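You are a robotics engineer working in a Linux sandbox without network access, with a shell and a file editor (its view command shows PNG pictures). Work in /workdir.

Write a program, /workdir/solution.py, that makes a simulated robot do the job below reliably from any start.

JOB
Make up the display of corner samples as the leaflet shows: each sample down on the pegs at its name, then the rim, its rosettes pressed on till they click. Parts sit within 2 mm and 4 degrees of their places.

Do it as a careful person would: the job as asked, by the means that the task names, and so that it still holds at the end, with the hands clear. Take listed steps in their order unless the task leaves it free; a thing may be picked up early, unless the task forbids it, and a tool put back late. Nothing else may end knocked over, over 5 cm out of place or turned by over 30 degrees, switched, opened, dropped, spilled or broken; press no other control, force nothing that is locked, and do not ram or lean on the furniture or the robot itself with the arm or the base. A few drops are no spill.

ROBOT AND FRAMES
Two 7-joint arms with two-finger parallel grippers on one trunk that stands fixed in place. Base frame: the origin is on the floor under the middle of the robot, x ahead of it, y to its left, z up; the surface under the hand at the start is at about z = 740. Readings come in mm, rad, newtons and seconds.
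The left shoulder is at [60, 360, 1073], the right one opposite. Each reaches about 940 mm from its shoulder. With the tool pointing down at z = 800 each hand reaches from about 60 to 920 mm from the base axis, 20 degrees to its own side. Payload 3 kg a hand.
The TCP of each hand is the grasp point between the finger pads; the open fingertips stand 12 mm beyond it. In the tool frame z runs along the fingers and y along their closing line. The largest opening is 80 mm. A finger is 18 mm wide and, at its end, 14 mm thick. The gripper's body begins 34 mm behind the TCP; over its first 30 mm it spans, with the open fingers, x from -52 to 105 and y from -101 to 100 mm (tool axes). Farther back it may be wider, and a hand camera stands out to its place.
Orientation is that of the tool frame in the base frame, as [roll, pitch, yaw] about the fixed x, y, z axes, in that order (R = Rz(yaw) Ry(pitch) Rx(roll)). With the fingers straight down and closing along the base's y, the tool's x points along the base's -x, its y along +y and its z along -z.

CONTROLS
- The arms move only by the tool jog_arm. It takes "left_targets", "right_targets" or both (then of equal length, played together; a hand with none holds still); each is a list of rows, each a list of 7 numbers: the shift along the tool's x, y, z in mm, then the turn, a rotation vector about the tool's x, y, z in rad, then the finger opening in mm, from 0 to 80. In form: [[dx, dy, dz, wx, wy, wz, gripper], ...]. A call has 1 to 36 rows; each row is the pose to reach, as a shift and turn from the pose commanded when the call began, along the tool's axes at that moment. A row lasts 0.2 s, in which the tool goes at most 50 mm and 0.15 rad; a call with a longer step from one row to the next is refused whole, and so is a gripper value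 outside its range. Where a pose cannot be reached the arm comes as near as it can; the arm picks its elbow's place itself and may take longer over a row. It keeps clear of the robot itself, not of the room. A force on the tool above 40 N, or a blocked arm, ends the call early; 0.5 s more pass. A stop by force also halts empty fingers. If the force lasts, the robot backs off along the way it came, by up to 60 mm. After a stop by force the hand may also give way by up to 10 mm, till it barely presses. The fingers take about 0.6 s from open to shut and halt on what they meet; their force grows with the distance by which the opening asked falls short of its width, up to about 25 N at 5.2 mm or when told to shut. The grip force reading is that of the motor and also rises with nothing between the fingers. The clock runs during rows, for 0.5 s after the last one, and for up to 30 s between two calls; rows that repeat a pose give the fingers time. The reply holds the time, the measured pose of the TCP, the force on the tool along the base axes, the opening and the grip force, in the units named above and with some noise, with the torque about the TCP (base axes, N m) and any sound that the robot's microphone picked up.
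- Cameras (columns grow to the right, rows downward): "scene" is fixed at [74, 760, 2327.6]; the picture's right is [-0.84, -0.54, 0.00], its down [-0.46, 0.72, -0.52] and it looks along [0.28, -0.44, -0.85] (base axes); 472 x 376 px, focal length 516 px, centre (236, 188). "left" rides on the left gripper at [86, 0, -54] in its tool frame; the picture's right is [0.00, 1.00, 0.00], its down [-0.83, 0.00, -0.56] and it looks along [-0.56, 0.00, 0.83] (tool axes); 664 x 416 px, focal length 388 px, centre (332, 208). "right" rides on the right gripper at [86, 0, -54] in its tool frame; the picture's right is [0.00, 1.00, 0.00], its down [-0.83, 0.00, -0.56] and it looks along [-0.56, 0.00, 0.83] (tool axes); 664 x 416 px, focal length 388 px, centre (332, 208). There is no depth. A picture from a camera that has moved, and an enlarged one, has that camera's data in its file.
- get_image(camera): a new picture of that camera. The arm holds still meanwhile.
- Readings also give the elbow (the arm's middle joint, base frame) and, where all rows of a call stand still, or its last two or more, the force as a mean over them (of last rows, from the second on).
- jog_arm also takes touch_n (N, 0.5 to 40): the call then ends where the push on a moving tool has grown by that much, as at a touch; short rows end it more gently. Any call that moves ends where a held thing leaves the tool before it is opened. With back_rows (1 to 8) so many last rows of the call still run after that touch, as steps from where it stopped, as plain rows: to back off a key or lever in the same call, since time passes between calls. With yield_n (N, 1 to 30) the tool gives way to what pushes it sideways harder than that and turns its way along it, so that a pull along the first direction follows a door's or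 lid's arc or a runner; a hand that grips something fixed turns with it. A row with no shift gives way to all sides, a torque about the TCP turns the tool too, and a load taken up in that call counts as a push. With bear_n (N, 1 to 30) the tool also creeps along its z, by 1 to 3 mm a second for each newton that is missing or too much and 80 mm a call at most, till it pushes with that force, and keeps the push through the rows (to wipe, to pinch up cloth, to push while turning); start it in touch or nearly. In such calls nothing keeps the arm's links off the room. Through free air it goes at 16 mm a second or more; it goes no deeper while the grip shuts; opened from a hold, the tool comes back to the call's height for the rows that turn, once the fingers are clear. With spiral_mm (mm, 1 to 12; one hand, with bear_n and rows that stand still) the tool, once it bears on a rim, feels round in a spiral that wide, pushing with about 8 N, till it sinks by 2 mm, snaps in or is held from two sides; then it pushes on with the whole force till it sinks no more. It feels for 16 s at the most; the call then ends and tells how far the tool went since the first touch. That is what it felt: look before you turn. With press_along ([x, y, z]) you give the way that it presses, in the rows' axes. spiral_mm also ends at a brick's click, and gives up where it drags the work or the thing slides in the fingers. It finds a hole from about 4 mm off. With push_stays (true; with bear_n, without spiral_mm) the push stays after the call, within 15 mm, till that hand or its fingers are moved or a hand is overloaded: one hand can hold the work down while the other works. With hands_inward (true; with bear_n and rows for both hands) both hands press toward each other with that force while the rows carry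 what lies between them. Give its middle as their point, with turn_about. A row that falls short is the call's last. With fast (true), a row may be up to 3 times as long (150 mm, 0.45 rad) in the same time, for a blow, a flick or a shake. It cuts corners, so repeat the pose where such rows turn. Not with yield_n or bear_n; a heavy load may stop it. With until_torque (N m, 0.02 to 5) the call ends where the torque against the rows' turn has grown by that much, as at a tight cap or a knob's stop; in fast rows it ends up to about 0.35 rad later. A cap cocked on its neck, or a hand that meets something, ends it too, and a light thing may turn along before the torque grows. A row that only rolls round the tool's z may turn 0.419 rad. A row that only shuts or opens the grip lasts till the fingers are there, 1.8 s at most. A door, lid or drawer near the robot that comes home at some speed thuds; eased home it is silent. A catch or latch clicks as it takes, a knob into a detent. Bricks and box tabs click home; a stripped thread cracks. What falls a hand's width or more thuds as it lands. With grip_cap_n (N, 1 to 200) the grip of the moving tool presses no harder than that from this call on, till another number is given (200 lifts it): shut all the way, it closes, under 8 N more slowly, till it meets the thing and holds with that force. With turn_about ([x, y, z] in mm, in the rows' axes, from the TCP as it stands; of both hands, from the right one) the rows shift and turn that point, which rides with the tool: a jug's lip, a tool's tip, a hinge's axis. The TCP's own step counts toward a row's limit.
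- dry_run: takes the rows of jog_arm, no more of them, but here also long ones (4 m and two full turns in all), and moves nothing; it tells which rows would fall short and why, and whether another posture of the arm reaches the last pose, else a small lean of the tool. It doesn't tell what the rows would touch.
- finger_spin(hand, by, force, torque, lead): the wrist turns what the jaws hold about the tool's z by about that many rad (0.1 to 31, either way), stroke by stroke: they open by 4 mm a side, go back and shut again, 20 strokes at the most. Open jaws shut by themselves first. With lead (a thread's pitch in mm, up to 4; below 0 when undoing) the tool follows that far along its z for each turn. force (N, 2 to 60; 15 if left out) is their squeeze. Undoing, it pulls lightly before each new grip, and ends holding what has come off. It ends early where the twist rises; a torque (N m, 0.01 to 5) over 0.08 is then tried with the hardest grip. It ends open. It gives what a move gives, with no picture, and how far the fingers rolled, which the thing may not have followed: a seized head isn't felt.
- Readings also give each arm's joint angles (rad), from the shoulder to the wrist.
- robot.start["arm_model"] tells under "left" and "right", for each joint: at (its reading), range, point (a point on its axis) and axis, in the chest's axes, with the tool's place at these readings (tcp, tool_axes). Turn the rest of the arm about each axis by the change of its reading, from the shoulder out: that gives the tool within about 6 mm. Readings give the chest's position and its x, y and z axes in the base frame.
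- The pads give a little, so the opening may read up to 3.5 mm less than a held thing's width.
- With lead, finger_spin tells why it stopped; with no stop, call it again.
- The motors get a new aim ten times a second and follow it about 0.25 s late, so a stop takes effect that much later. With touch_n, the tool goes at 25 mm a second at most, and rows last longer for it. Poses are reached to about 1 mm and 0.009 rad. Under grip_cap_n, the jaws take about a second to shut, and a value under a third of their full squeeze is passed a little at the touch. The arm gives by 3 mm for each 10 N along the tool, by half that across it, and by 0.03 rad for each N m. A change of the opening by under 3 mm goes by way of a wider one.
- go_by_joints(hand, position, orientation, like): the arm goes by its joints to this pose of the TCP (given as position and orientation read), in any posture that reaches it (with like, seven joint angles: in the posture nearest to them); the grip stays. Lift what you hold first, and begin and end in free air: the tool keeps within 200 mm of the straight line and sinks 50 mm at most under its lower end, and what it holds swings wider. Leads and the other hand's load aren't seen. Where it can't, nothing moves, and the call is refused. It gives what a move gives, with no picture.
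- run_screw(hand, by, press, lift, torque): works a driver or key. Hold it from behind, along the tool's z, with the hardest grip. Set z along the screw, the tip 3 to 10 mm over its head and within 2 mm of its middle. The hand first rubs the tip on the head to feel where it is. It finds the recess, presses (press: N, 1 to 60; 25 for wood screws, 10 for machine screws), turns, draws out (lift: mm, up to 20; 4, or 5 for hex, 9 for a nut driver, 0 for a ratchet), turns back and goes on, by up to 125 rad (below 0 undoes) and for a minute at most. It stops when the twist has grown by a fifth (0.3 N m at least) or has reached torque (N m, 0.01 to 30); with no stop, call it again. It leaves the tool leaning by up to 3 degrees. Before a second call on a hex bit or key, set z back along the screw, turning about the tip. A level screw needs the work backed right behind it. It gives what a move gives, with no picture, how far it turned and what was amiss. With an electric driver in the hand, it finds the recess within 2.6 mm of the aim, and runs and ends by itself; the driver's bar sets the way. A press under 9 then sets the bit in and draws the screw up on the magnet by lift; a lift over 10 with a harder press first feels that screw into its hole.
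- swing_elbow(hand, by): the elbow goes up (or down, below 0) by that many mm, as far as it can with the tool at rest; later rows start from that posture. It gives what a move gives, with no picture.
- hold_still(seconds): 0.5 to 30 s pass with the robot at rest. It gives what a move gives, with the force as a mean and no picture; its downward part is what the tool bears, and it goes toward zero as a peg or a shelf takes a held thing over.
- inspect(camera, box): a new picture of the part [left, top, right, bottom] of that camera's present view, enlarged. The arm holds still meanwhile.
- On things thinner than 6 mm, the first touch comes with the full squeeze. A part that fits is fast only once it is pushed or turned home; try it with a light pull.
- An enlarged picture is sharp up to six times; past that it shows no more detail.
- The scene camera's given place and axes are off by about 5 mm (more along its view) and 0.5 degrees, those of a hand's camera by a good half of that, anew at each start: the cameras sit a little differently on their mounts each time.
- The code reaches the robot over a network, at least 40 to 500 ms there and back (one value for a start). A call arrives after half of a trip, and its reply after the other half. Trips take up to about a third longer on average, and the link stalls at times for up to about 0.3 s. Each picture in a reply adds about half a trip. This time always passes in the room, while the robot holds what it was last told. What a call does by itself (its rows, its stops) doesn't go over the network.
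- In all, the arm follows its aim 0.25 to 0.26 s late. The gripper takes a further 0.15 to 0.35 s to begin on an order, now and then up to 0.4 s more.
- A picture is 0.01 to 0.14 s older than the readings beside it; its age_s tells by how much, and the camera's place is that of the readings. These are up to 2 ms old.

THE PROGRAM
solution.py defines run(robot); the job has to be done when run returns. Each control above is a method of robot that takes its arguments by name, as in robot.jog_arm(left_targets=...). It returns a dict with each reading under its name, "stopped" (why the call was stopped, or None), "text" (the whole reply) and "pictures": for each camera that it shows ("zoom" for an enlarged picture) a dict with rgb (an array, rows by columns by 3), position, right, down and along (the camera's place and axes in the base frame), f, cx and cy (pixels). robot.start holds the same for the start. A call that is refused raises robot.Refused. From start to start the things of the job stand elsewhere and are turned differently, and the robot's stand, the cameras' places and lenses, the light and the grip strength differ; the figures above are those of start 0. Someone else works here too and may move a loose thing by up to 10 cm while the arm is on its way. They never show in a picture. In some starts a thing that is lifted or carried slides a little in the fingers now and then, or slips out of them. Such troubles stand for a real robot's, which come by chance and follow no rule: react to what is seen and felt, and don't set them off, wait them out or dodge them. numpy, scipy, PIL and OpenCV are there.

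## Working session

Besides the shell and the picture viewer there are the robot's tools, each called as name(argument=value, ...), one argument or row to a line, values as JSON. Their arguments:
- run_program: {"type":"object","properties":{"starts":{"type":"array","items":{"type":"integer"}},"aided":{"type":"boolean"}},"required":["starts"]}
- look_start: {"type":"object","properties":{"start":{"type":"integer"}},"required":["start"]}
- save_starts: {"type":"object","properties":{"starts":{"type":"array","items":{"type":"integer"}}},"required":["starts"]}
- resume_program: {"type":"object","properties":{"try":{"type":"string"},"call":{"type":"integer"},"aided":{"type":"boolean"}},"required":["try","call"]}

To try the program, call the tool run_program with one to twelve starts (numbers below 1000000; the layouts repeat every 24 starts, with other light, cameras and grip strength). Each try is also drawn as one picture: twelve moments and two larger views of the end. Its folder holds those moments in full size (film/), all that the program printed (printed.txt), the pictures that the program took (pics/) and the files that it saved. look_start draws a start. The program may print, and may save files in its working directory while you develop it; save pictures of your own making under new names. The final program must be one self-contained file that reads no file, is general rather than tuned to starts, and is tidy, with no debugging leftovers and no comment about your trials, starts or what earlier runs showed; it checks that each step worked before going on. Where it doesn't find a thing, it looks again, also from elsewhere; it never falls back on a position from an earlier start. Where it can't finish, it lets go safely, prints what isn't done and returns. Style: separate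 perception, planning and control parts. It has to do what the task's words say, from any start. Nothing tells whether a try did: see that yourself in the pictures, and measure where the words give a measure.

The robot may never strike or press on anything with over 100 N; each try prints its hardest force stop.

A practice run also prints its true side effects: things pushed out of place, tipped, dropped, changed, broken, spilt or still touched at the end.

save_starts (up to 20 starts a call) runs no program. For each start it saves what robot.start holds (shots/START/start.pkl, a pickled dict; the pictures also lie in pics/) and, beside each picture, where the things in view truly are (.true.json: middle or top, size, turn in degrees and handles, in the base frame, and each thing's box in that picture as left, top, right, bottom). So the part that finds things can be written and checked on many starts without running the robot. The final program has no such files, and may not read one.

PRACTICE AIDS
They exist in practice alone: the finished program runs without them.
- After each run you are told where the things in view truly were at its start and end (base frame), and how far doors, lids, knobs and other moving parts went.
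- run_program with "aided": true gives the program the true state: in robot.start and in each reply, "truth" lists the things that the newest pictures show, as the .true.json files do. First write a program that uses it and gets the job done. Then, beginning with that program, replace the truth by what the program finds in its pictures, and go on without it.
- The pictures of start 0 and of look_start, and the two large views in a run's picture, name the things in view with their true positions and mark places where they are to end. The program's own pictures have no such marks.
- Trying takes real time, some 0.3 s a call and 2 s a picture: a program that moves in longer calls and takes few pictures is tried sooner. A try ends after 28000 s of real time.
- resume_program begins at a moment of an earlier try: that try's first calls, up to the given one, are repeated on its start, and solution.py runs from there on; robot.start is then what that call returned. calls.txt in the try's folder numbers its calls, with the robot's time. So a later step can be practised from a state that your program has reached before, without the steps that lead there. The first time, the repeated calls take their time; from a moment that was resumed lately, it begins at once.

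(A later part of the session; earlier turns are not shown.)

```bash
cd /workdir; ls; wc -l src/*.py solution.py; cat dev/mk.sh; cat dev/dbg.py
```

```text
__pycache__
dev
pics
runs
shots
solution.py
src
start0
view
   106 src/00_head.py
   269 src/10_kit.py
   258 src/20_fit.py
   135 src/25_board.py
   183 src/30_find.py
   350 src/35_scene.py
   155 src/40_reach.py
   443 src/45_plan.py
   130 src/50_arm.py
   463 src/60_job.py
  2492 solution.py
  4984 total
#!/bin/bash
cd /workdir; cat src/[0-9]*.py "$@" > solution.py; python3 -m py_compile solution.py


# ---- development logging (not part of the solution)
import pickle,time,traceback
np.set_printoptions(precision=1,suppress=True,linewidth=200)
TC=[0]; _G=open('moves.txt','w'); _F=open('trace.txt','w'); LOG=[]; _N=[0]; JOB=[]
def tr(*a): print(f'[{_N[0]}]',*a,file=_F,flush=True)
_call=Link.call
def call(self,control,**k):
    t0=time.time()
    try: r=_call(self,control,**k)
    except Exception as e: _N[0]+=1; tr('   !! refused',control,e,k if control!='jog_arm' else ''); raise
    _N[0]+=1; TC[0]+=time.time()-t0
    if 'time_s' in r and 'left_position' in r: print(_N[0],r['time_s'],control,r.get('stopped'),*[(s,r[s+'_position'],r[s+'_joint angles'],r[s+'_contact_force'],r[s+'_finger_gap']) for s in SIDES if s+'_targets' in k or k.get('hand')==s],r.get('heard',''),file=_G,flush=True)
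    x={a:b for a,b in r.items() if not a.startswith(('left_','right_','chest','time','truth','pictures','text','stopped','stops so','left joints','right joints','hardest'))}
    if (r.get('stopped') and 'as much as was asked' not in r['stopped']) or (x and control=='jog_arm' and not all('stopped' in a for a in x)): tr('   !!',r.get('time_s'),r.get('stopped'),x)
    return r
Link.call=call
_look=Arm.look
def look(self,zoom=None):
    v=_look(self,zoom); v.n=len(LOG)
    LOG.append((f'{_N[0]}',self.side,dict(jpg=cv2.imencode('.png',v.rgb.astype(np.uint8))[1],position=v.stated[:3,3],right=v.stated[:3,0],down=v.stated[:3,1],along=v.stated[:3,2],f=v.f,cx=v.centre[0],cy=v.centre[1]),dict(gap=v.gap,cam=self.camera.__dict__))); return v
Arm.look=look
def ps(m): return 'None' if m is None else f'{m[:3,3]} y{yaw_of(m)/DEG:.1f} t{tilt_of(m)/DEG:.1f}'
def delta(a,b,shape):
    return f'{apply(b,shape.middle)-apply(a,shape.middle)} r{turn_of(inverse(a)@b)/DEG}'
def wrap(cls,name,after,before=None):
    f=getattr(cls,name)
    def g(self,*a,**k):
        b=before(self,*a,**k) if before else None
        r=f(self,*a,**k); after(self,r,b,*a,**k); return r
    setattr(cls,name,g)
def state(job): return dict(board=job.scene.board,parts=[(p.name,p.pose,p.place) for p in job.scene.parts],cams={s:a.camera.__dict__ for s,a in job.arms.items()},floor=cv2.imencode('.png',np.uint16(np.minimum(job.scene.floor,2000)))[1],leaflet=getattr(job.scene,'leaflet',None),low=flat_pose(*job.scene.grid.low+(560,800),job.scene.table+BOARD_THICKNESS,0),fixed=cv2.imencode('.png',np.uint16(job.scene.fixed*10))[1],colour=job.scene.table_colour)
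STATES={}
def snap(job): STATES[_N[0]]=state(job)
wrap(Job,'survey',lambda s,r,b:(tr('board',ps(s.scene.board),'leaf',ps(inverse(s.scene.board)@s.scene.leaflet),'missing',[p.name for p in s.scene.missing()],[(p.name,p.middle,round(tilt_of(p.pose)/DEG)) for p in s.scene.known() if p.name=='rosette' or tilt_of(p.pose)>.01]),snap(s)),lambda s:JOB.append(s))
wrap(Job,'find_missing',lambda s,r,b,*a:(b or a) and tr('find_missing',a,b,'->',[(p.name,ps(p.pose)) for p in s.scene.parts if p.name in b or p.pose is None],'pic',len(LOG)),lambda s,*a:[p.name for p in s.scene.missing()])
wrap(Scene,'refit',lambda s,r,b,p,v,sl:tr('  refit',p.name,r,delta(b,p.pose,p.shape) if r else '',f'q{Q[0]:.2f}','pics',[w.n for w in v]),lambda s,p,v,sl:p.pose)
Q=[0]; _rf=resting_fit
def resting_fit(*a):
    f=_rf(*a); Q[0]=f.quality; return f
wrap(Job,'take',lambda s,r,b,arm,m:tr('  took gap',arm.gap,'twist',round(arm.reach.twist(arm.pose)/DEG),'q7',round(-arm.reading('joint angles')[6]/DEG),'elbow',arm.reading('elbow').round()),lambda s,arm,m:tr('MOVE',m.part.name,arm.side,ps(m.part.pose),'spot',m.pick.hold.spot[:2,3],'lean',round(np.linalg.norm(tool_lean(m.pick.tool))/DEG),'open',m.pick.opening,'off',(inverse(m.pick.stance)@m.pick.tool-m.pick.hold.tool)[1:3,3],f'c{m.pick.cost:.1f} spare{arm.reach.spare(m.pick.tool):.0f}','->',m.place,ps(m.target),'t',s.link.readings['time_s']))
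_fs=fit_shape; FQ=[]
def fit_shape(*a,**k):
    f=_fs(*a,**k); FQ.append(round(float(f.quality),2)); del FQ[:-2]; return f
wrap(Job,'fit_in_hand',lambda s,r,b,arm,v:tr('  inhand',r,'d',apply(inverse(b@arm.load.hold.spot)@arm.load.where@arm.load.hold.spot,(0,0,10))-(0,0,10),'r',(turn_of(inverse(b@arm.load.hold.spot)@arm.load.where@arm.load.hold.spot)/DEG).round(2).tolist(),FQ,'pic',len(LOG)-1),lambda s,arm,v:arm.load.where)
wrap(Job,'lower',lambda s,r,b,arm,m:tr('  lowered',round(r,1),'F',arm.reading('contact_force'),'xy',(arm.pose@arm.load.where-m.target)[:2,3],'al',AL[-1]))
wrap(Job,'snap_on',lambda s,r,b,arm,h:tr('  snap',r,(arm.pose-b)[:3,3]+h*UP,'F',arm.reading('contact_force')),lambda s,arm,h:arm.pose)
_chk=Scene.check; CH=[None]
def check(self,part,where,views):
    f=_chk(self,part,where,views); CH[0]=(f and (delta(where,f.pose,part.shape),round(float(f.quality),2)),FQ[-1],[v.n for v in views]); return f
Scene.check=check
wrap(Job,'sits',lambda s,r,b,p,*a:tr('  sits',p.name,r,CH[0]))
wrap(Scene,'follow_board',lambda s,r,b,v,p,*a:tr('  board',(apply(r,p)-p)[:2],round(yaw_of(r)*1000,1),FQ[-1]))
wrap(Job,'review',lambda s,r,b:snap(s),lambda s:tr('REVIEW'))
wrap(Arm,'align',lambda s,r,b,*a:AL.append((_N[0]-b,round(float(r),2))),lambda s,*a:_N[0]); AL=[]
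wrap(Job,'press',lambda s,r,b,p,f:tr('  press',p,round(r,1)))
wrap(Arm,'feel_in',lambda s,r,b,f:tr('  feel_in',(s.pose-b)[:3,3],s.link.readings['stopped'][30:90] if s.link.readings['stopped'] else None),lambda s,f:s.pose)
wrap(Job,'install',lambda s,r,b,p:snap(s))
wrap(Job,'recover',lambda *a:0,lambda s,t:(tr('RECOVER',t),snap(s)))
_run=run
def run(robot):
    t0=time.time()
    try: _run(robot)
    except Exception: traceback.print_exc(file=_F); raise
    finally:
        tr('END real',round(time.time()-t0),'in calls',round(TC[0]),'cpu',round(time.process_time())); pickle.dump(LOG,open('log.pkl','wb')); pickle.dump(STATES,open('states.pkl','wb'))
```

```bash
cd /workdir; cat src/00_head.py src/10_kit.py src/50_arm.py
```

```text
"""Makes up the display of corner samples: samples on their pegs, then the rim, then the rosettes.

The file has five parts: geometry, the kit's shapes, perception, planning and control.
Lengths are in mm and angles in rad. A pose is a 4 x 4 matrix.
"""
from dataclasses import dataclass, field
from functools import cache
from itertools import accumulate

import cv2
import numpy as np
from scipy.ndimage import binary_fill_holes, distance_transform_edt
from scipy.optimize import least_squares, linear_sum_assignment
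from scipy.spatial import ConvexHull
from scipy.spatial.distance import cdist
from scipy.spatial.transform import Rotation

# ======================================================================================
# Geometry
# ======================================================================================

DEG = np.pi / 180
UP = np.array([0.0, 0.0, 1.0])


def unit(v):
    v = np.asarray(v, float)
    return v / np.maximum(np.linalg.norm(v, axis=-1, keepdims=True), 1e-12)


def pose(position=(0, 0, 0), turn=(0, 0, 0)):
    """The pose with that position and rotation vector."""
    m = np.eye(4)
    m[:3, :3] = cv2.Rodrigues(np.asarray(turn, float))[0]
    m[:3, 3] = position
    return m


def flat_pose(x, y, z, yaw):
    return pose((x, y, z), (0, 0, yaw))


def raised(where, height):
    return pose(height * UP) @ where


def inverse(m):
    out = np.eye(4)
    out[:3, :3] = m[:3, :3].T
    out[:3, 3] = -m[:3, :3].T @ m[:3, 3]
    return out


def apply(m, points):
    return np.asarray(points, float) @ m[:3, :3].T + m[:3, 3]


def turn_of(m):
    return Rotation.from_matrix(m[:3, :3]).as_rotvec()


def yaw_of(m):
    return np.arctan2(m[1, 0], m[0, 0])


def tilt_of(m):
    return np.arccos(np.clip(m[2, 2], -1, 1))


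def nearest_angle(angle, to):
    return to + (angle - to + np.pi) % (2 * np.pi) - np.pi


def box(x, y, z):
    """The six numbers (middle, half sizes) of the box with these spans."""
    spans = np.sort(np.array([x, y, z], float))
    return np.r_[spans.mean(1), np.diff(spans)[:, 0] / 2]


CORNER_SIGNS = np.array([[i, j, k] for i in (-1, 1) for j in (-1, 1) for k in (-1, 1)], float)


def box_corners(b, margin=0.0):
    return b[:3] + CORNER_SIGNS * (b[3:] + margin)


def surface_points(boxes, spacing):
    points = []
    for b in boxes:
        axes = [np.linspace(-1, 1, int(2 * half / spacing) + 2) for half in b[3:]]
        cube = np.stack(np.meshgrid(*axes), -1).reshape(-1, 3)
        points.append(b[:3] + b[3:] * cube[np.abs(cube).max(1) == 1])
    return np.vstack(points)


def hull_planes(points):
    """Outward planes (n, d) of the convex hull: n . p + d < 0 inside."""
    planes = ConvexHull(points).equations
    return planes[np.unique(planes.round(4), axis=0, return_index=True)[1]]


def moved_planes(m, planes):
    normals = planes[:, :3] @ m[:3, :3].T
    return np.c_[normals, planes[:, 3] - normals @ m[:3, 3]]


# ======================================================================================
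# The kit: what the leaflet asks for, and the shapes of the parts
# ======================================================================================

# Names on the board from left to right, far row first. The leaflet's steps 2 to 5 fill it in
# this order, three samples a step.
ROWS = (("gold", "black", "red", "white", "green", "walnut"),
        ("blue", "silver", "orange", "plum", "pine", "pink"))

LEG, LEG_WIDTH, LEG_BEVEL = 85.0, 18.0, 0.2
# Cross sections of the mouldings as (distance from the outer edge, height).
PROFILES = {
    "flat": [(0, 16.4), (1.1, 17.6), (16.9, 17.6), (18, 16.4)],
    "step": [(0, 19.1), (0.9, 20), (7.2, 20), (8.1, 17.2), (12.6, 17.2), (13.5, 13.9), (18, 13.7)],
    "cove": [(0, 19.2), (1.1, 20.3), (3.8, 20.3), (5.4, 17.6), (9.9, 14.9), (14.3, 13.8),
             (16.1, 15), (18, 13.5)],
    "round": [(0, 13.3), (1.4, 16.6), (4.5, 18.9), (9, 20), (13.5, 18.9), (16.6, 16.6), (18, 13.3)],
}
SAMPLE_PROFILE = {"gold": "cove", "silver": "cove", "white": "step", "blue": "step", "pink": "step",
                  "red": "round", "walnut": "round", "plum": "round",
                  "black": "flat", "green": "flat", "orange": "flat", "pine": "flat"}

# Their colours against the board's felt: brightness, red against green, blue against green.
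COLOURS = {"gold": (-0.25, 0.26, -0.9), "black": (-0.88, 0.05, -0.04), "red": (-0.4, 0.95, -0.08),
           "white": (0.35, 0.02, -0.04), "green": (-0.43, -0.48, -0.4), "walnut": (-0.47, 0.22, -0.13),
           "blue": (-0.35, -0.27, 0.48), "silver": (0.17, -0.01, -0.01), "orange": (-0.25, 0.56, -0.76),
           "plum": (-0.29, 0.41, 0.47), "pine": (0.12, 0.17, -0.36), "pink": (0.25, 0.36, 0.1),
           "short": (-0.2, 0.26, -0.39), "long": (-0.2, 0.26, -0.39), "rosette": (-0.6, 0.18, -0.75)}
KIT = [*ROWS[0], *ROWS[1], *["short"] * 2, *["long"] * 2, *["rosette"] * 4]

RAIL_WIDTH, RAIL_HEIGHT, RAIL_BEVEL = 22.0, 14.0, 0.17
RAIL_LENGTH = {"short": 304.0, "long": 364.0}
RAIL_HOLE = 3.7
ROSETTE_PROFILE = [(10.5, 0), (10.5, 9.3), (8, 9.7), (6.9, 12.6), (3.5, 14.1)]   # (radius, height)
ROSETTE_BEVEL = 0.15

# The board's frame is in the middle of its top, x toward the far row, y toward the tips.
BOARD_THICKNESS = 14.5
ROW_X, FIRST_TIP_Y, SLOT_PITCH = 65.46, 148.8, 45.456
PEG_AT, PEG_HEIGHT = 60.0, 7.0
POST_X, POST_Y, POST_HEIGHT = 141.0, 171.0, 21.0
TRAY_HEIGHT = 11.0
LEAFLET_WIDTH, LEAFLET_HEIGHT, LEAFLET_LEAN = 420.0, 297.0, 30 * DEG


class Shape:
    """A body in its own frame: points on its edges, convex hulls that hide, boxes that collide."""

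    def __init__(self, spacing, boxes=(), middle=(0, 0, 0)):
        self.spacing = spacing
        self.boxes = np.array(boxes, float).reshape(-1, 6)
        self.middle = np.array(middle, float)
        self.hulls = []
        self.skin = np.zeros((0, 3))        # points on top, where its colour is read
        self.edge_rows = []

    def add_edge(self, a, b, normal_1, normal_2, printed=False):
        a, b = np.asarray(a, float), np.asarray(b, float)
        length = np.linalg.norm(b - a)
        count = max(1, round(length / self.spacing))
        sharp = printed or np.dot(normal_1, normal_2) < np.cos(40 * DEG)
        for k in range(count):
            self.edge_rows.append([*(a + (b - a) * (k + 0.5) / count), *((b - a) / length),
                                   *normal_1, *normal_2, length / count, sharp])

    def add_print(self, corners, closed=True, normal=UP):
        """Lines drawn on a face."""
        ends = list(corners[1:]) + ([corners[0]] if closed else [])
        for a, b in zip(corners, ends):
            self.add_edge(a, b, normal, normal, printed=True)

    def add_loft(self, rings):
        """The solid through these rings, which run anticlockwise seen from the last one."""
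        rings = np.asarray(rings, float)
        after = np.roll(rings, -1, axis=1)
        sides = unit(np.cross(after[1:] - rings[:-1], rings[1:] - after[:-1]))
        caps = unit(np.cross(rings, after).sum(1))
        faces = np.concatenate([np.broadcast_to(-caps[0], sides[:1].shape), sides,
                                np.broadcast_to(caps[-1], sides[:1].shape)])
        for i, ring in enumerate(rings):
            for j, point in enumerate(ring):
                self.add_edge(point, after[i, j], faces[i, j], faces[i + 1, j])
                if i + 1 < len(rings):
                    self.add_edge(point, rings[i + 1, j], sides[i, j], sides[i, j - 1])

    def done(self):
        table = np.array(self.edge_rows)
        self.points, self.tangents = table[:, 0:3], table[:, 3:6]
        self.normals = table[:, 6:12].reshape(-1, 2, 3)
        self.lengths, self.sharp = table[:, 12], table[:, 13] > 0
        self.weights = self.lengths.copy()
        return self


def circle(x, y, z, radius, count=24):
    angles = np.arange(count) * 2 * np.pi / count
    return np.c_[x + radius * np.cos(angles), y + radius * np.sin(angles), np.full(count, z)]


def sample_shape(top):
    """Origin under the outer corner; the legs run along x and y."""
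    height = max(z for _, z in top)
    shape = Shape(3.0, [box((0, LEG), (0, LEG_WIDTH), (0, height)),
                        box((0, LEG_WIDTH), (0, LEG), (0, height))], (28, 28, 9))
    top = [(np.interp(w, (0, LEG_WIDTH), (LEG_BEVEL, LEG_WIDTH - LEG_BEVEL)), z) for w, z in top]
    section = [(LEG_BEVEL, 0), (LEG_WIDTH - LEG_BEVEL, 0)] + top[::-1]
    shape.add_loft([[(w, LEG, z) for w, z in section], [(w, w, z) for w, z in section],
                    [(LEG, w, z) for w, z in section]])
    for (w0, z0), (w1, z1) in zip(top, top[1:]):
        slab = np.array([(along, w, z) for w, high in ((w0 - 0.3, z0), (w1 + 0.3, z1))
                         for z in (0, high) for along in (w, LEG)])
        slab[:, :2] = np.clip(slab[:, :2], LEG_BEVEL, [LEG, LEG_WIDTH - LEG_BEVEL])
        shape.hulls += [hull_planes(slab), hull_planes(slab[:, [1, 0, 2]])]
    skin = np.array([(along, w, np.interp(w, *zip(*top)))
                     for along in np.arange(16, 81, 4) for w in (3.5, 6, 9, 12, 14.5)])
    shape.skin = np.vstack([skin, skin[:, [1, 0, 2]]])
    return shape.done()


def rail_shape(kind):
    """Origin under the middle, x along the rail. Short rails have the lower half of each lap."""
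    end, half = RAIL_LENGTH[kind] / 2 - RAIL_BEVEL, RAIL_WIDTH / 2 - RAIL_BEVEL
    neck, lap = end - RAIL_WIDTH - RAIL_BEVEL, RAIL_HEIGHT / 2
    cuts = np.linspace(-end, end, 7)
    shape = Shape(4.0, [box(x, (-half, half), (0, RAIL_HEIGHT)) for x in zip(cuts, cuts[1:])],
                  (0, 0, lap))
    side = [(-end, 0), (end, 0), (end, lap), (neck, lap), (neck, RAIL_HEIGHT),
            (-neck, RAIL_HEIGHT), (-neck, lap), (-end, lap)]
    tongue = (0, lap)
    if kind == "long":
        side = [(x, RAIL_HEIGHT - z) for x, z in side[::-1]]
        tongue = (lap, RAIL_HEIGHT)
    shape.add_loft([[(x, y, z) for x, z in side] for y in (half, -half)])
    for sign in (-1, 1):
        shape.add_print(circle(sign * (end - half), 0, tongue[1], RAIL_HOLE, 12))
        if kind == "long":
            shape.add_print([(sign * neck, y, RAIL_HEIGHT) for y in (-half, half)], closed=False)
    shape.hulls = [hull_planes(box_corners(box(x, (-half, half), z)))
                   for x, z in (((-neck, neck), (0, RAIL_HEIGHT)), ((-end, end), tongue))]
    shape.skin = np.array([(x, y, RAIL_HEIGHT) for x in np.arange(5 - neck, neck, 10)
                           for y in (-6, 0, 6)])
    shape.done()
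    shape.weights[abs(shape.points[:, 0]) > neck - 1] *= 3      # only its ends tell a rail from a plank
    return shape


def rosette_shape():
    """Origin under the middle."""
    radius, height = ROSETTE_PROFILE[0][0], ROSETTE_PROFILE[-1][1]
    shape = Shape(2.5, [box((-radius, radius), (-radius, radius), (0, height))], (0, 0, 6))
    shape.add_loft([circle(0, 0, z, r - ROSETTE_BEVEL) for r, z in ROSETTE_PROFILE])
    shape.add_print(circle(0, 0, 0, RAIL_HOLE, 12), normal=-UP)
    shape.hulls = [hull_planes(np.vstack([circle(0, 0, z, r, 12) for r, z in rings]))
                   for rings in (ROSETTE_PROFILE[:2], ROSETTE_PROFILE[2:])]
    shape.skin = np.vstack([circle(0, 0, height, 2, 4), circle(0, 0, height - 0.7, 5, 10),
                            circle(0, 0, 9.6, 9, 12)])
    shape.done()
    shape.weights[np.linalg.norm(shape.points, axis=1) < 5] *= 4      # only its hole tells it upside down
    return shape


def slot_pose(row, column):
    """Where a sample belongs, in the board's frame."""
    return flat_pose(ROW_X * (1 - 2 * row), FIRST_TIP_Y - column * SLOT_PITCH, 0, 225 * DEG)


SLOTS = {name: slot_pose(i, j) for i, row in enumerate(ROWS) for j, name in enumerate(row)}
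POSTS = [(x, y) for x in (POST_X, -POST_X) for y in (POST_Y, -POST_Y)]


def board_shape():
    """Its edges are the printed outlines, less the stretches that labels and pegs cover."""
    pins = [(x, y, POST_HEIGHT) for x, y in POSTS]
    pins += [apply(slot, peg) for slot in SLOTS.values()
             for peg in ((PEG_AT, 9, PEG_HEIGHT), (9, PEG_AT, PEG_HEIGHT))]
    slab = box((-POST_X - 11, POST_X + 11), (-POST_Y - 11, POST_Y + 11), (-BOARD_THICKNESS, 0))
    shape = Shape(4.0, [slab] + [box((x - 3, x + 3), (y - 3, y + 3), (0, z)) for x, y, z in pins])
    w = LEG_WIDTH
    lines = [((0, 2), (0, 83)), ((w, 22), (w, 52)), ((w, 70), (w, 83)), ((2, LEG), (16, LEG)),
             ((2, 0), (9, 0)), ((68, 0), (83, 0)), ((70, w), (83, w)), ((LEG, 2), (LEG, 16))]
    for slot in SLOTS.values():
        for line in lines:
            shape.add_print(apply(slot, np.c_[np.array(line), [0, 0]]), closed=False)
    return shape.done()


def slab_shape():
    """The upper edges of the board and of its felt, and its posts and pegs."""
    shape = Shape(3.0)
    for inset, z in ((0.4, -0.5), (RAIL_WIDTH, 0)):
        corners = (BOARD.boxes[0, 3:5] - inset) * [(1, 1), (-1, 1), (-1, -1), (1, -1)]
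        shape.add_print(np.c_[corners, np.full(4, z)])
    for x, y, _, radius, _, half in BOARD.boxes[1:]:
        shape.add_loft([circle(x, y, 2 * half - drop, radius - inset, 12)
                        for drop, inset in ((2 * half, 0), (2, 0), (0, 1.3))])
    return shape.done()


def assembly(members):
    """One shape made of several, each given with its pose."""
    shape = Shape(0)
    for member, where in members:
        rows = np.array(member.edge_rows)
        turned = (rows[:, 3:12].reshape(-1, 3, 3) @ where[:3, :3].T).reshape(-1, 9)
        shape.edge_rows += np.c_[apply(where, rows[:, :3]), turned, rows[:, 12:]].tolist()
        shape.hulls += [moved_planes(where, planes) for planes in member.hulls]
    return shape.done()


def leaflet_shape():
    """Its lower edges. The origin is where its plane meets the table, x away from the reader."""
    shape = Shape(8.0)
    slope = np.array([np.sin(LEAFLET_LEAN), 0, np.cos(LEAFLET_LEAN)])
    shape.add_print([rise * slope + (0, side * LEAFLET_WIDTH / 2, 0)
                     for side, rise in ((1, 120), (1, 4.5), (-1, 4.5), (-1, 120))], closed=False)
    return shape.done()


SAMPLE_SHAPES = {name: sample_shape(top) for name, top in PROFILES.items()}
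SHAPES = {**{name: SAMPLE_SHAPES[profile] for name, profile in SAMPLE_PROFILE.items()},
          "short": rail_shape("short"), "long": rail_shape("long"), "rosette": rosette_shape()}
BOARD, LEAFLET = board_shape(), leaflet_shape()
SLAB = slab_shape()


def kind_of(name):
    return "sample" if name in SLOTS else name


def holes_of(name):
    """Where such a part takes its pegs or posts."""
    if name in RAIL_LENGTH:
        return [(sign * (RAIL_LENGTH[name] - RAIL_WIDTH) / 2, 0, 0) for sign in (1, -1)]
    return [(0, 0, 0)] if name == "rosette" else [(PEG_AT, 9, 0), (9, PEG_AT, 0)]


def press_points(name):
    """Where to press such a part down."""
    if name in RAIL_LENGTH:
        return [(sign * (RAIL_LENGTH[name] / 2 - 42), 0, RAIL_HEIGHT) for sign in (1, -1)]
    top = 2 * SHAPES[name].boxes[0, 5]
    return [(0, 0, top)] if name == "rosette" else [(45, 9, top), (9, 45, top)]


def seats_of(name):
    """The poses in the board's frame at which such a part may end."""
    if name in SLOTS:
        return [SLOTS[name]]
    if name == "short":
        return [flat_pose(0, y, 0, 0) for y in (POST_Y, -POST_Y)]
    if name == "long":
        return [flat_pose(x, 0, 0, np.pi / 2) for x in (POST_X, -POST_X)]
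    return [flat_pose(x, y, RAIL_HEIGHT, 0) for x, y in POSTS]


@cache
def likenesses(name):
    """The turns about its own z that leave such a part as it was."""
    count = {"sample": 1, "short": 2, "long": 2, "rosette": 36}[kind_of(name)]
    return np.array([flat_pose(0, 0, 0, 2 * np.pi * k / count) for k in range(count)])


def finger_boxes(gap):
    """Pads first, then the two shanks, in the tool's frame."""
    g = gap / 2
    return np.array([box((-9, 9), (s * g, s * (g + 14.5)), (-7.5, 11.5)) for s in (1, -1)]
                    + [box((-10.5, 10.5), (s * (g + 5), s * (g + 27)), (-35, -7.5)) for s in (1, -1)])


# ======================================================================================
# Control: one arm
# ======================================================================================

class Setback(Exception):
    """A step went wrong. The job can go on after a new look, near the point if one is given."""

    def __init__(self, what, point=None):
        super().__init__(what)
        self.point = point


class Stop(Exception):
    """The job can't go on."""


class Link:
    """The robot, its newest readings, and the sounds that it has picked up."""

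    def __init__(self, robot):
        self.robot, self.readings, self.heard = robot, dict(robot.start), ""

    def call(self, control, **arguments):
        try:
            reply = getattr(self.robot, control)(**arguments)
        except self.robot.Refused as refusal:
            raise Setback(f"{control} was refused: {refusal}") from refusal
        self.readings.update(reply)
        self.heard += reply.get("heard") or ""
        return reply


class Arm:
    MAX_ROWS, MAX_TURN = 19, 0.13
    GIVE = 0.3        # mm for each newton along the tool

    def __init__(self, link, side):
        self.link, self.side = link, side
        self.reach = Reach(side, link.readings)
        self.opening = float(np.clip(self.gap, 0, 80))
        self.load = None
        self.camera = camera_from([(self.pose, stated_camera(link.readings["pictures"][side]))])

    def reading(self, name):
        return np.array(self.link.readings[f"{self.side}_{name}"], float)

    @property
    def pose(self):
        return pose(self.reading("position"),
                    Rotation.from_euler("xyz", self.reading("orientation")).as_rotvec())

    @property
    def gap(self):
        return float(self.reading("finger_gap"))

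    def miss(self, target):
        """How far the tool is from the target, in mm and rad."""
        error = inverse(self.pose) @ target
        return np.linalg.norm(error[:3, 3]), np.linalg.norm(turn_of(error))

    def jog(self, poses, **options):
        steps = [inverse(self.pose) @ where for where in poses]
        rows = [[*map(float, np.r_[step[:3, 3], turn_of(step)]), self.opening] for step in steps]
        return self.link.call("jog_arm", **{f"{self.side}_targets": rows}, **options)

    def path_to(self, target, step):
        return self.reach.path(self.pose, target, step, self.MAX_TURN, -self.reading("joint angles")[6])

    def move(self, target, opening=None, step=40.0, rest=1, **options):
        """Goes straight to the target and rests there for some rows. Gives the last reply."""
        if opening is not None:
            self.opening = float(opening)
        for _ in range(6):
            path = self.path_to(target, step)
            last = len(path) <= self.MAX_ROWS
            reply = self.jog(path + [target] * rest if last else path[:self.MAX_ROWS], **options)
            if last or reply["stopped"]:
                break
        return reply

    def swing(self, target):
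        """Goes to the target by the joints, which brings the elbow back on top. Gives the last reply."""
        try:
            return self.link.call("go_by_joints", hand=self.side, position=target[:3, 3].tolist(),
                                  orientation=Rotation.from_matrix(target[:3, :3]).as_euler("xyz").tolist(),
                                  like=self.reach.joints_for(target).tolist())
        except Setback:
            return self.move(target, step=25)

    def lower(self, depth, touch):
        """Goes straight down, slowly at the end, till the push reaches touch."""
        depths = np.r_[np.arange(5, depth - 6, 5), np.arange(depth, max(depth - 8, 0), -2)[::-1], depth]
        return self.jog([raised(self.pose, -d) for d in depths], touch_n=touch)

    def feel_in(self, force):
        """Bears down and rubs in a spiral, till what is under the tool sinks."""
        self.jog([self.pose] * 4, bear_n=force, spiral_mm=4, press_along=(-self.pose[2, :3]).tolist())

    def ease(self):
        """Takes back most of the push with which the tool bears down."""
        push = self.reading("contact_force")[2]
        if push > 5:
            self.jog([raised(self.pose, self.GIVE * (push - 3))])

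    def align(self, target, points, tolerance):
        """Corrects the tool's pose till these points on it stand over their places. Gives what is left."""
        for attempt in range(6):
            miss = np.linalg.norm((apply(self.pose, points) - apply(target, points)) * [1, 1, 0.3], axis=1).max()
            if miss < tolerance * (1 + 0.15 * attempt) or attempt == 5:
                return miss
            if self.move(target, step=10, rest=2)["stopped"]:
                return np.inf

    def set_fingers(self, opening):
        """Opens or shuts the fingers and waits till they have come to rest."""
        self.opening = float(opening)
        for _ in range(4):
            self.link.call("jog_arm", **{f"{self.side}_targets": [[0.0] * 6 + [self.opening]] * 2})
            if abs(self.gap - opening) < 1.5 or self.reading("gripper_force") > 10:
                break

    def look(self, zoom=None):
        """A view from the hand's camera; zoom is a box of its picture to enlarge."""
        if zoom is None:
            picture = self.link.call("get_image", camera=self.side)["pictures"][self.side]
        else:
            picture = self.link.call("inspect", camera=self.side, box=zoom)["pictures"]["zoom"]
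        return View(picture, self.camera, self.gap)
```

```bash
cd /workdir; cat src/60_job.py
```

```text
# ======================================================================================
# Control: the job
# ======================================================================================

TABLE_Z = 740.0
HOVER = 42.0              # how far above a grip or a seat the hand stops for a last look
CARRY_HEIGHT = 58.0       # of a part's underside over the table
# Where each camera looks, in the board's frame with y toward its own side:
# (x, y, distance, yaw, pitch), angles in degrees.
CALIBRATION_LOOKS = ((0, 110, 430, 0, 15), (-15, 45, 210, 45, 0), (-15, 45, 250, -90, 22), (-50, 45, 190, -150, 0))
SURVEY_LOOKS = ((-255, 150, 400, 0, 20), (-15, 380, 400, 0, 20), (195, 330, 330, 0, 0))
SEARCH_SPOTS = ((-260, 110), (-260, 400), (-60, 420), (90, 420), (230, 350), (60, 110), (-90, 110))
REVIEW_SPOTS = ((-75, -95), (75, -95), (75, 95), (-75, 95))

# How far a part may have moved between the pads, in the gripped spot's frame: as a rule, and at worst.
PLAY_IN_HAND = {"sample": ([2, 1, 2, 0.005, 0.05, 0.02], [10, 1, 7, 0.1, 0.35, 0.04]),
                "short": ([0, 1, 3, 0.005, 0.04, 0.01], [0, 2, 6, 0.3, 0.2, 0.02]),
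                "long": ([0, 1, 3, 0.005, 0.04, 0.01], [0, 2, 6, 0.3, 0.2, 0.02]),
                "rosette": ([2, 1, 0, 0, 0, 0], [5, 1, 4, 0, 0.3, 0])}
# How far above its seat a part first meets its pegs or posts, and from where on it may be let go.
PIN_HEIGHT = {"sample": PEG_HEIGHT, "short": POST_HEIGHT, "long": POST_HEIGHT, "rosette": POST_HEIGHT - RAIL_HEIGHT}
ON_ITS_PINS = {"sample": 3.0, "short": 19.5, "long": 13.0}
HANGING = 3.5             # a part caught on a pin or a lap stands higher than this


class Job:
    def __init__(self, robot):
        self.link = Link(robot)
        self.arms = {side: Arm(self.link, side) for side in SIDES}
        self.active = None        # the arm that is not at rest
        self.scene = self.planner = None

    # ---- moving about

    def rest(self, arm):
        home = tool_pose((400, 380 * SIDE_SIGN[arm.side], 1060), 0)
        if self.planner:
            self.travel(arm, home)
        else:
            arm.swing(home)
        self.active = None

    def use(self, side):
        """Gives that arm, with the other one out of its way."""
        if self.active not in (None, side):
            self.rest(self.arms[self.active])
        self.active = side
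        return self.arms[side]

    def way_to(self, point):
        return np.linalg.norm(point - self.arms[self.active or "right"].pose[:3, 3])

    def check_load(self, arm):
        if arm.load and arm.gap < GRIPS[kind_of(arm.load.part.name)].width - 5:
            part, where = arm.load.part, arm.pose @ arm.load.where
            part.pose = arm.load = None
            raise Setback(f"{title(part)} slipped out of the fingers", apply(where, part.shape.middle))

    def check_move(self, arm, reply):
        """Makes sure that nothing was met or lost on a move."""
        self.check_load(arm)
        if reply["stopped"]:
            raise Setback(f"the {arm.side} arm was stopped: {reply['stopped']}")

    def lift(self, arm, height):
        self.check_move(arm, arm.move(raised(arm.pose, height), step=10, rest=2))

    def travel(self, arm, goal, opening=None):
        """Goes to the goal by a free route."""
        legs = self.planner.route(arm.side, arm.pose, goal, max(arm.gap, opening or 0), arm.load)
        if legs is None:
            raise Setback(f"the {arm.side} arm finds no free way")
        for end, swing in legs:
            shift, turn = arm.miss(end)
            if shift > 2 or turn > 0.02:
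                self.check_move(arm, arm.swing(end) if swing else arm.move(end, step=14, rest=3))
        shift, turn = arm.miss(goal)
        if shift > 15 or turn > 0.15:
            arm.reach.missed.append(goal)
            raise Setback(f"the {arm.side} arm falls short of its goal")
        if opening is not None and opening != arm.opening:
            arm.set_fingers(opening)

    def settle(self, arm, target, points, tolerance):
        """Brings the tool to a pose close by, so that these points on it are within the tolerance."""
        miss = arm.align(target, points, tolerance)
        self.check_load(arm)
        if miss > 3:
            raise Setback(f"the {arm.side} arm can't take up its pose")

    # ---- looking

    def look_at(self, point, distance, yaw=0.0, side=None):
        """A view of the point, by the given arm if it can, else by either. None if neither can."""
        nearest = sorted(SIDES, key=lambda s: (s != side, abs(self.arms[s].reach.shoulder[1] - point[1])))
        for side in nearest:
            tool = self.planner.lookout(side, self.arms[side].camera.mount, point, distance, yaw, 15 * DEG)
            if tool is not None:
                self.travel(self.use(side), tool)
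                return self.arms[side].look()
        return None

    def study(self, part, side=None, yaw=0.0):
        """Two close views of a part: of a rail's ends, or from two sides."""
        looks = [(part.middle, yaw + turn * DEG) for turn in (50, -50)]
        if part.name in RAIL_LENGTH:
            looks = [(end, yaw) for end in apply(part.pose, press_points(part.name))]
            looks.sort(key=lambda look: self.way_to(look[0]))
        return list(filter(None, (self.look_at(point, 200, yaw, side) for point, yaw in looks)))

    def glance(self, arm, board, x, y, distance, yaw, pitch):
        """A view from high up, for use before the scene is known."""
        sign = SIDE_SIGN[arm.side]
        arm.swing(look_pose(arm.camera.mount, apply(board, (x, sign * y, 0)), distance,
                            yaw_of(board) + sign * yaw * DEG, pitch * DEG))
        self.link.call("hold_still", seconds=0.5)
        return arm.look()

    def locate_board(self):
        arm = self.use("right")
        for x, y in ((660, 110), (660, 300), (520, 50), (760, 0)):
            view = self.glance(arm, pose(TABLE_Z * UP), x, y, 430, 0, 15)
            fit = find_board([view], TABLE_Z + BOARD_THICKNESS)
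            if fit.quality > 0.45 and fit.seen > 1000:
                return fit.pose
        raise Stop("the display board is not to be seen")

    def survey(self):
        """Calibrates the cameras on the board, and finds everything on the table."""
        self.rest(self.arms["left"])
        board, close, wide = self.locate_board(), [], []
        for side in reversed(SIDES):
            arm, pairs = self.use(side), []
            for look in CALIBRATION_LOOKS:
                close.append(self.glance(arm, board, *look))
                self.link.call("hold_still", seconds=0.5)
                pairs.append((arm.pose, close[-1].stated))
            stated = camera_from(pairs)
            arm.camera.mount, arm.camera.shift = stated.mount, stated.shift
            wide += [close[-len(pairs)]] + [self.glance(arm, board, *look) for look in SURVEY_LOOKS]
        self.rest(arm)
        for view in close:
            view.update()
        self.scene = Scene(calibrate(close, board))
        for view in wide:
            view.update()
        self.scene.find_surroundings(wide)
        self.scene.update(wide)
        self.planner = Planner(self.scene, {side: arm.reach for side, arm in self.arms.items()})

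    def find_missing(self, near=None):
        """Looks round the point and then, while a part is missing, over the table from several sides."""
        scene = self.scene
        if near is not None:
            point = np.r_[near[:2], scene.table]
            scene.update(list(filter(None, (self.look_at(point, 310, yaw * DEG) for yaw in (-40, 40)))))
        for yaw in (-50, 50, 0):
            for side in sorted(SIDES, key=lambda side: -self.missing_toward(side)):
                if scene.missing():
                    sign = SIDE_SIGN[side]
                    points = apply(scene.board, [(x, sign * y, 0) for x, y in SEARCH_SPOTS])
                    scene.update(list(filter(None, (self.look_at(p, 300, sign * yaw * DEG, side) for p in points))))

    def missing_toward(self, side):
        """How many fewer parts are known on that side of the board than on the other."""
        return -sum(np.sign(part.middle[1] - self.scene.board[1, 3]) for part in self.scene.known()) * SIDE_SIGN[side]

    # ---- taking a part up

    def measure(self, part, views, slack):
        point = part.middle
        if not self.scene.refit(part, views, slack):
            raise Setback(f"{title(part)} is not where it was", point)
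        self.scene.read_floor(views)

    def approach(self, wanted):
        """Brings a hand over the next part to be moved, measuring it on the way. Gives the move."""
        studied, doubtful, views = None, None, []
        for _ in range(8):
            move = self.planner.next_move(wanted)
            part = move.part if move else wanted
            plain = move and part is not doubtful and part.name in SLOTS and tilt_of(part.pose) < 0.02
            if part is not studied and not plain:
                views = self.study(part, move.pick.side, tool_yaw(move.pick.tool)) if move else self.study(part)
                self.measure(part, views, 7.0)
                studied = part
                continue
            if move is None:
                raise Setback(f"there is no way to take {title(part)}", part.middle)
            arm, pick, before = self.use(move.pick.side), move.pick, part.pose
            self.travel(arm, raised(pick.tool, HOVER), pick.opening)
            view = arm.look()
            if not self.scene.check(part, part.pose, [view]):
                if part is not studied:
                    doubtful = part
                    continue
                self.measure(part, [view], 10.0)
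                if not self.scene.check(part, part.pose, views):
                    views = []
            views = [view, *views] if part is studied else [view]
            self.measure(part, views, 3.0)
            if pick.follow(part, before):
                return move
            studied, doubtful = part if views[1:] else None, part
        raise Setback(f"the place of {title(part)} stays unclear", part.middle)

    def take(self, arm, move):
        part, pick = move.part, move.pick
        self.settle(arm, raised(pick.tool, 24), [(0, 0, 0)], 0.6 if pick.cost > 4 else 1.2)
        arm.lower(arm.pose[2, 3] - pick.tool[2, 3], touch=5)
        if arm.miss(pick.tool)[0] > 3:
            self.planner.failed.append(pick.tool)
            raise Setback(f"the hand met something beside {title(part)}", part.middle)
        arm.set_fingers(0)
        if not -5 < arm.gap - GRIPS[kind_of(part.name)].width < 7:
            self.planner.failed.append(pick.tool)
            arm.set_fingers(pick.opening)
            raise Setback(f"the fingers missed {title(part)}", part.middle)
        where = inverse(arm.pose) @ pick.stance
        arm.load = Load(part, pick.hold, centred_between_pads(where, pick.hold))
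        self.lift(arm, self.scene.table + CARRY_HEIGHT - part.pose[2, 3])

    def fit_in_hand(self, arm, view):
        """Measures how the part sits between the pads. Tells whether it was seen well."""
        part, hold, where = arm.load.part, arm.load.hold, arm.load.where
        if part.name == "rosette":
            column, row = view.project(apply(view.tool @ where, part.shape.middle))
            left, top = np.clip((column - 110, row - 69), 0, view.size - (220, 138)).astype(int).tolist()
            view = arm.look([left, top, left + 220, top + 138])
        guess = view.tool @ where
        frame = guess @ hold.spot @ pose(10 * UP)
        fits = [fit_shape(part.shape, guess, [view], spread, frame=frame) for spread in PLAY_IN_HAND[kind_of(part.name)]]
        fit = fits[0] if fits[0].quality > fits[1].quality - 0.08 else fits[1]
        if fit.quality < LEAST_QUALITY:
            return False
        arm.load.where = inverse(view.tool) @ fit.pose
        return True

    # ---- putting it down

    def let_go(self, arm, where):
        """Opens the fingers as far as there is room, and lifts them clear of the part."""
        part, gap = arm.load.part, round(arm.gap)
        room = Room(self.scene, [part])
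        opening = next((gap + play for play in (14, 9) if room.hand_fits(raised(arm.pose, 2), gap + play, 1)), gap + 5)
        part.pose, arm.load = where, None
        arm.ease()
        arm.set_fingers(opening)
        self.lift(arm, self.scene.table + CARRY_HEIGHT - min(where[2, 3], self.scene.board[2, 3]))

    def put_down_pose(self, arm, target):
        tool = self.planner.put_down(arm.side, arm.load, target)
        if tool is None:
            raise Setback(f"{title(arm.load.part)} can't be set aside there")
        return tool

    def set_aside(self, arm, target):
        part = arm.load.part
        self.travel(arm, raised(self.put_down_pose(arm, target), CARRY_HEIGHT))
        self.fit_in_hand(arm, arm.look())
        tool = self.put_down_pose(arm, target)
        self.check_move(arm, arm.move(raised(tool, 24), step=12, rest=2))
        arm.lower(arm.pose[2, 3] - tool[2, 3] + 1, touch=4)
        self.check_load(arm)
        where = arm.pose @ arm.load.where
        if arm.pose[2, 3] - tool[2, 3] > 9:
            self.scene.mark_taken(part.shape, where)
            raise Setback(f"something lies where {title(part)} was to be set aside")
        self.let_go(arm, flat_pose(*where[:2, 3], self.scene.table, yaw_of(where)))

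    def lower(self, arm, move):
        """Lowers the held part onto its pegs or posts. Gives how far above its seat it stops."""
        part = move.part
        self.travel(arm, raised(move.target @ inverse(arm.load.where), HOVER))
        view = arm.look()
        if not self.fit_in_hand(arm, view):
            raise Setback(f"{title(part)} sits askew in the fingers")
        held = world_hulls(part.shape, view.tool @ arm.load.where)
        move.target = self.scene.follow_board([view], apply(move.target, part.shape.middle), held) @ move.target
        tool = move.target @ inverse(arm.load.where)
        if np.linalg.norm(turn_of(inverse(tool) @ move.target @ move.pick.hold.tool)) > 8 * DEG:
            raise Setback(f"{title(part)} has turned in the fingers")
        early = move.target[2, 3] - self.scene.seat(part.name, move.place)[2, 3]
        self.settle(arm, raised(tool, PIN_HEIGHT[kind_of(part.name)] + 4 - early),
                    apply(arm.load.where, holes_of(part.name)), 0.55)
        arm.lower(arm.pose[2, 3] - tool[2, 3] + (early < 2), touch=5)
        self.check_load(arm)
        return arm.pose[2, 3] - tool[2, 3] + early

    def snap_on(self, arm, height):
        """Presses the held rosette, which is that far above its seat, home. Tells whether it has clicked."""
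        arm.move(raised(arm.pose, -height - 7), step=1, touch_n=24)
        self.check_load(arm)
        return "snap" in self.link.heard

    def seat(self, arm, move):
        part = move.part
        for _ in range(4):
            self.link.heard = ""
            height = self.lower(arm, move)
            if self.snap_on(arm, height) if part.name == "rosette" else height < ON_ITS_PINS[kind_of(part.name)]:
                self.let_go(arm, self.scene.seat(part.name, move.place))
                if part.name in RAIL_LENGTH or not self.sits(part, move.place, [arm.look()]):
                    self.secure(part, move.place)
                return
            self.lift(arm, 24)
        raise Setback(f"{title(part)} does not go onto its place")

    def press(self, point, force):
        """Presses the point down with the shut fingertips, rubbing where it hangs. Gives how high it stays."""
        found = self.planner.press_pose(point, self.active)
        if found is None:
            return np.nan
        arm, tool = self.use(found[0]), found[1]
        self.travel(arm, raised(tool, HOVER), opening=0)
        self.settle(arm, raised(tool, 24), [(0, 0, TIP_BEYOND)], 1.0)
        arm.lower(arm.pose[2, 3] - tool[2, 3] + Arm.GIVE * force, touch=force)
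        for _ in range(2):
            if arm.pose[2, 3] - tool[2, 3] > HANGING:
                arm.feel_in(force + 2)
        height = arm.pose[2, 3] - tool[2, 3]
        self.lift(arm, HOVER - height)
        return height

    def sits(self, part, place, views, tolerance=1.8):
        """Whether the views show the part down in that place. If so, it is noted as seated."""
        seat = self.scene.seat(part.name, place)
        fit = views and self.scene.check(part, seat, views)
        corners = np.vstack([box_corners(b) for b in part.shape.boxes])
        if not fit or fit.quality < LEAST_QUALITY or np.linalg.norm(
                apply(fit.pose, corners) - apply(seat, corners), axis=1).max() > tolerance:
            return False
        part.pose, part.place = seat, place
        return True

    def secure(self, part, place):
        """Makes sure that the part is down in its place, and presses it down if it may hang on the way.

        A part that is felt to be down, and is seen near its place, can only be on its pins.
        """
        for pressing in (part.name in RAIL_LENGTH, True, True):
            part.pose = self.scene.seat(part.name, place)
            points = sorted(apply(part.pose, press_points(part.name)), key=self.way_to) if pressing else []
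            heights = np.array([self.press(point, 25 if part.name == "rosette" else 10) for point in points])
            views = self.study(part, self.active, tool_yaw(self.arms[self.active].pose))
            self.scene.follow_board(views, part.middle, world_hulls(part.shape, part.pose))
            felt_down = pressing and all(heights < HANGING)
            if not any(heights > HANGING) and self.sits(part, place, views, 4.0 if felt_down else 1.8):
                return
            middle = part.middle
            self.measure(part, views, 7.0)
            if np.linalg.norm((part.middle - middle)[:2]) > 6:
                break
        raise Setback(f"{title(part)} does not sit in its place")

    # ---- the whole job

    def recover(self, setback):
        """Empties the hands, and brings the picture of the scene up to date."""
        if self.active:
            arm = self.arms[self.active]
            if arm.pose[2, 3] < self.scene.table + 70:
                self.lift(arm, self.scene.table + 75 - arm.pose[2, 3])
            self.check_load(arm)
            if arm.load:
                arm.load.part.pose = arm.pose @ arm.load.where
                target = self.planner.refuge(arm.side, arm.load)
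                if target is None:
                    raise Setback(f"there is no room to put {title(arm.load.part)} down")
                self.set_aside(arm, target)
            elif arm.opening < 20:
                arm.set_fingers(40)
        if setback.point is not None:
            self.find_missing(setback.point)

    def install(self, name):
        """Seats a part of that name, first setting aside what is in the way."""
        loose = [part for part in self.scene.parts if part.name == name and part.place is None]
        setback, setbacks = None, 0
        for _ in range(24):
            try:
                if setback:
                    self.recover(setback)
                    setback = None
                if all(part.pose is None for part in loose):
                    self.find_missing()
                part = min(loose, key=self.planner.difficulty) if loose[1:] else loose[0]
                if part.pose is None:
                    raise Stop(f"{title(part)} is not to be found")
                move = self.approach(part)
                arm = self.arms[move.pick.side]
                self.take(arm, move)
                if move.place is None:
                    self.set_aside(arm, move.target)
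                else:
                    self.seat(arm, move)
                    return
            except Setback as trouble:
                print(f"Setback: {trouble}.")
                trouble.point = trouble.point if trouble.point is not None or not setback else setback.point
                setback, setbacks = trouble, setbacks + 1
                if setbacks > 9:
                    break
        raise Stop(f"{title(loose[0])} could not be seated")

    def review(self):
        """Looks the board over. A part that is no longer down in its place counts as loose again."""
        scene = self.scene
        points = apply(scene.board, [(x, y, 0) for x, y in REVIEW_SPOTS])
        views = list(filter(None, (self.look_at(point, 270) for point in points)))
        scene.follow_board(views, scene.board[:3, 3])
        for part in scene.parts:
            place, part.place = part.place, None
            if place is not None and not self.sits(part, place, best_views(part.shape, part.pose, views)):
                try:
                    self.secure(part, place)
                except Setback as trouble:
                    print(f"Setback: {trouble}.")
                    self.recover(trouble)

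    def make_up(self, parts):
        """Seats these parts in their order, till a look over the board shows all of them down."""
        for _ in range(3):
            for part in parts:
                while part.place is None:
                    self.install(part.name)
            self.review()
            if all(part.place is not None for part in parts):
                return
        raise Stop("parts keep coming loose")

    def work(self):
        self.survey()
        self.make_up([part for part in self.scene.parts if part.name in SLOTS])
        self.make_up(self.scene.parts)

    def finish(self):
        """Lets go safely and takes the hands away."""
        if self.planner is None or self.active is None:
            return
        arm = self.arms[self.active]
        for _ in range(3):
            try:
                self.recover(Setback("the end"))
                return self.rest(arm)
            except Setback as trouble:
                print(f"Setback: {trouble}.")
        if arm.load:
            arm.move(raised(arm.pose, self.scene.table - arm.pose[2, 3]), step=4, touch_n=4)
            arm.set_fingers(arm.gap + 14)
        arm.move(raised(arm.pose, 100), step=10, touch_n=15)


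def run(robot):
    job = Job(robot)
    try:
        job.work()
    except (Stop, Setback) as trouble:
        print(f"Stopped: {trouble}.")
    finally:
        job.finish()
    undone = [title(part) for part in job.scene.parts if part.place is None] if job.scene else ["all of it"]
    print("Not done: " + ", ".join(undone) + "." if undone else "The display is made up.")
```

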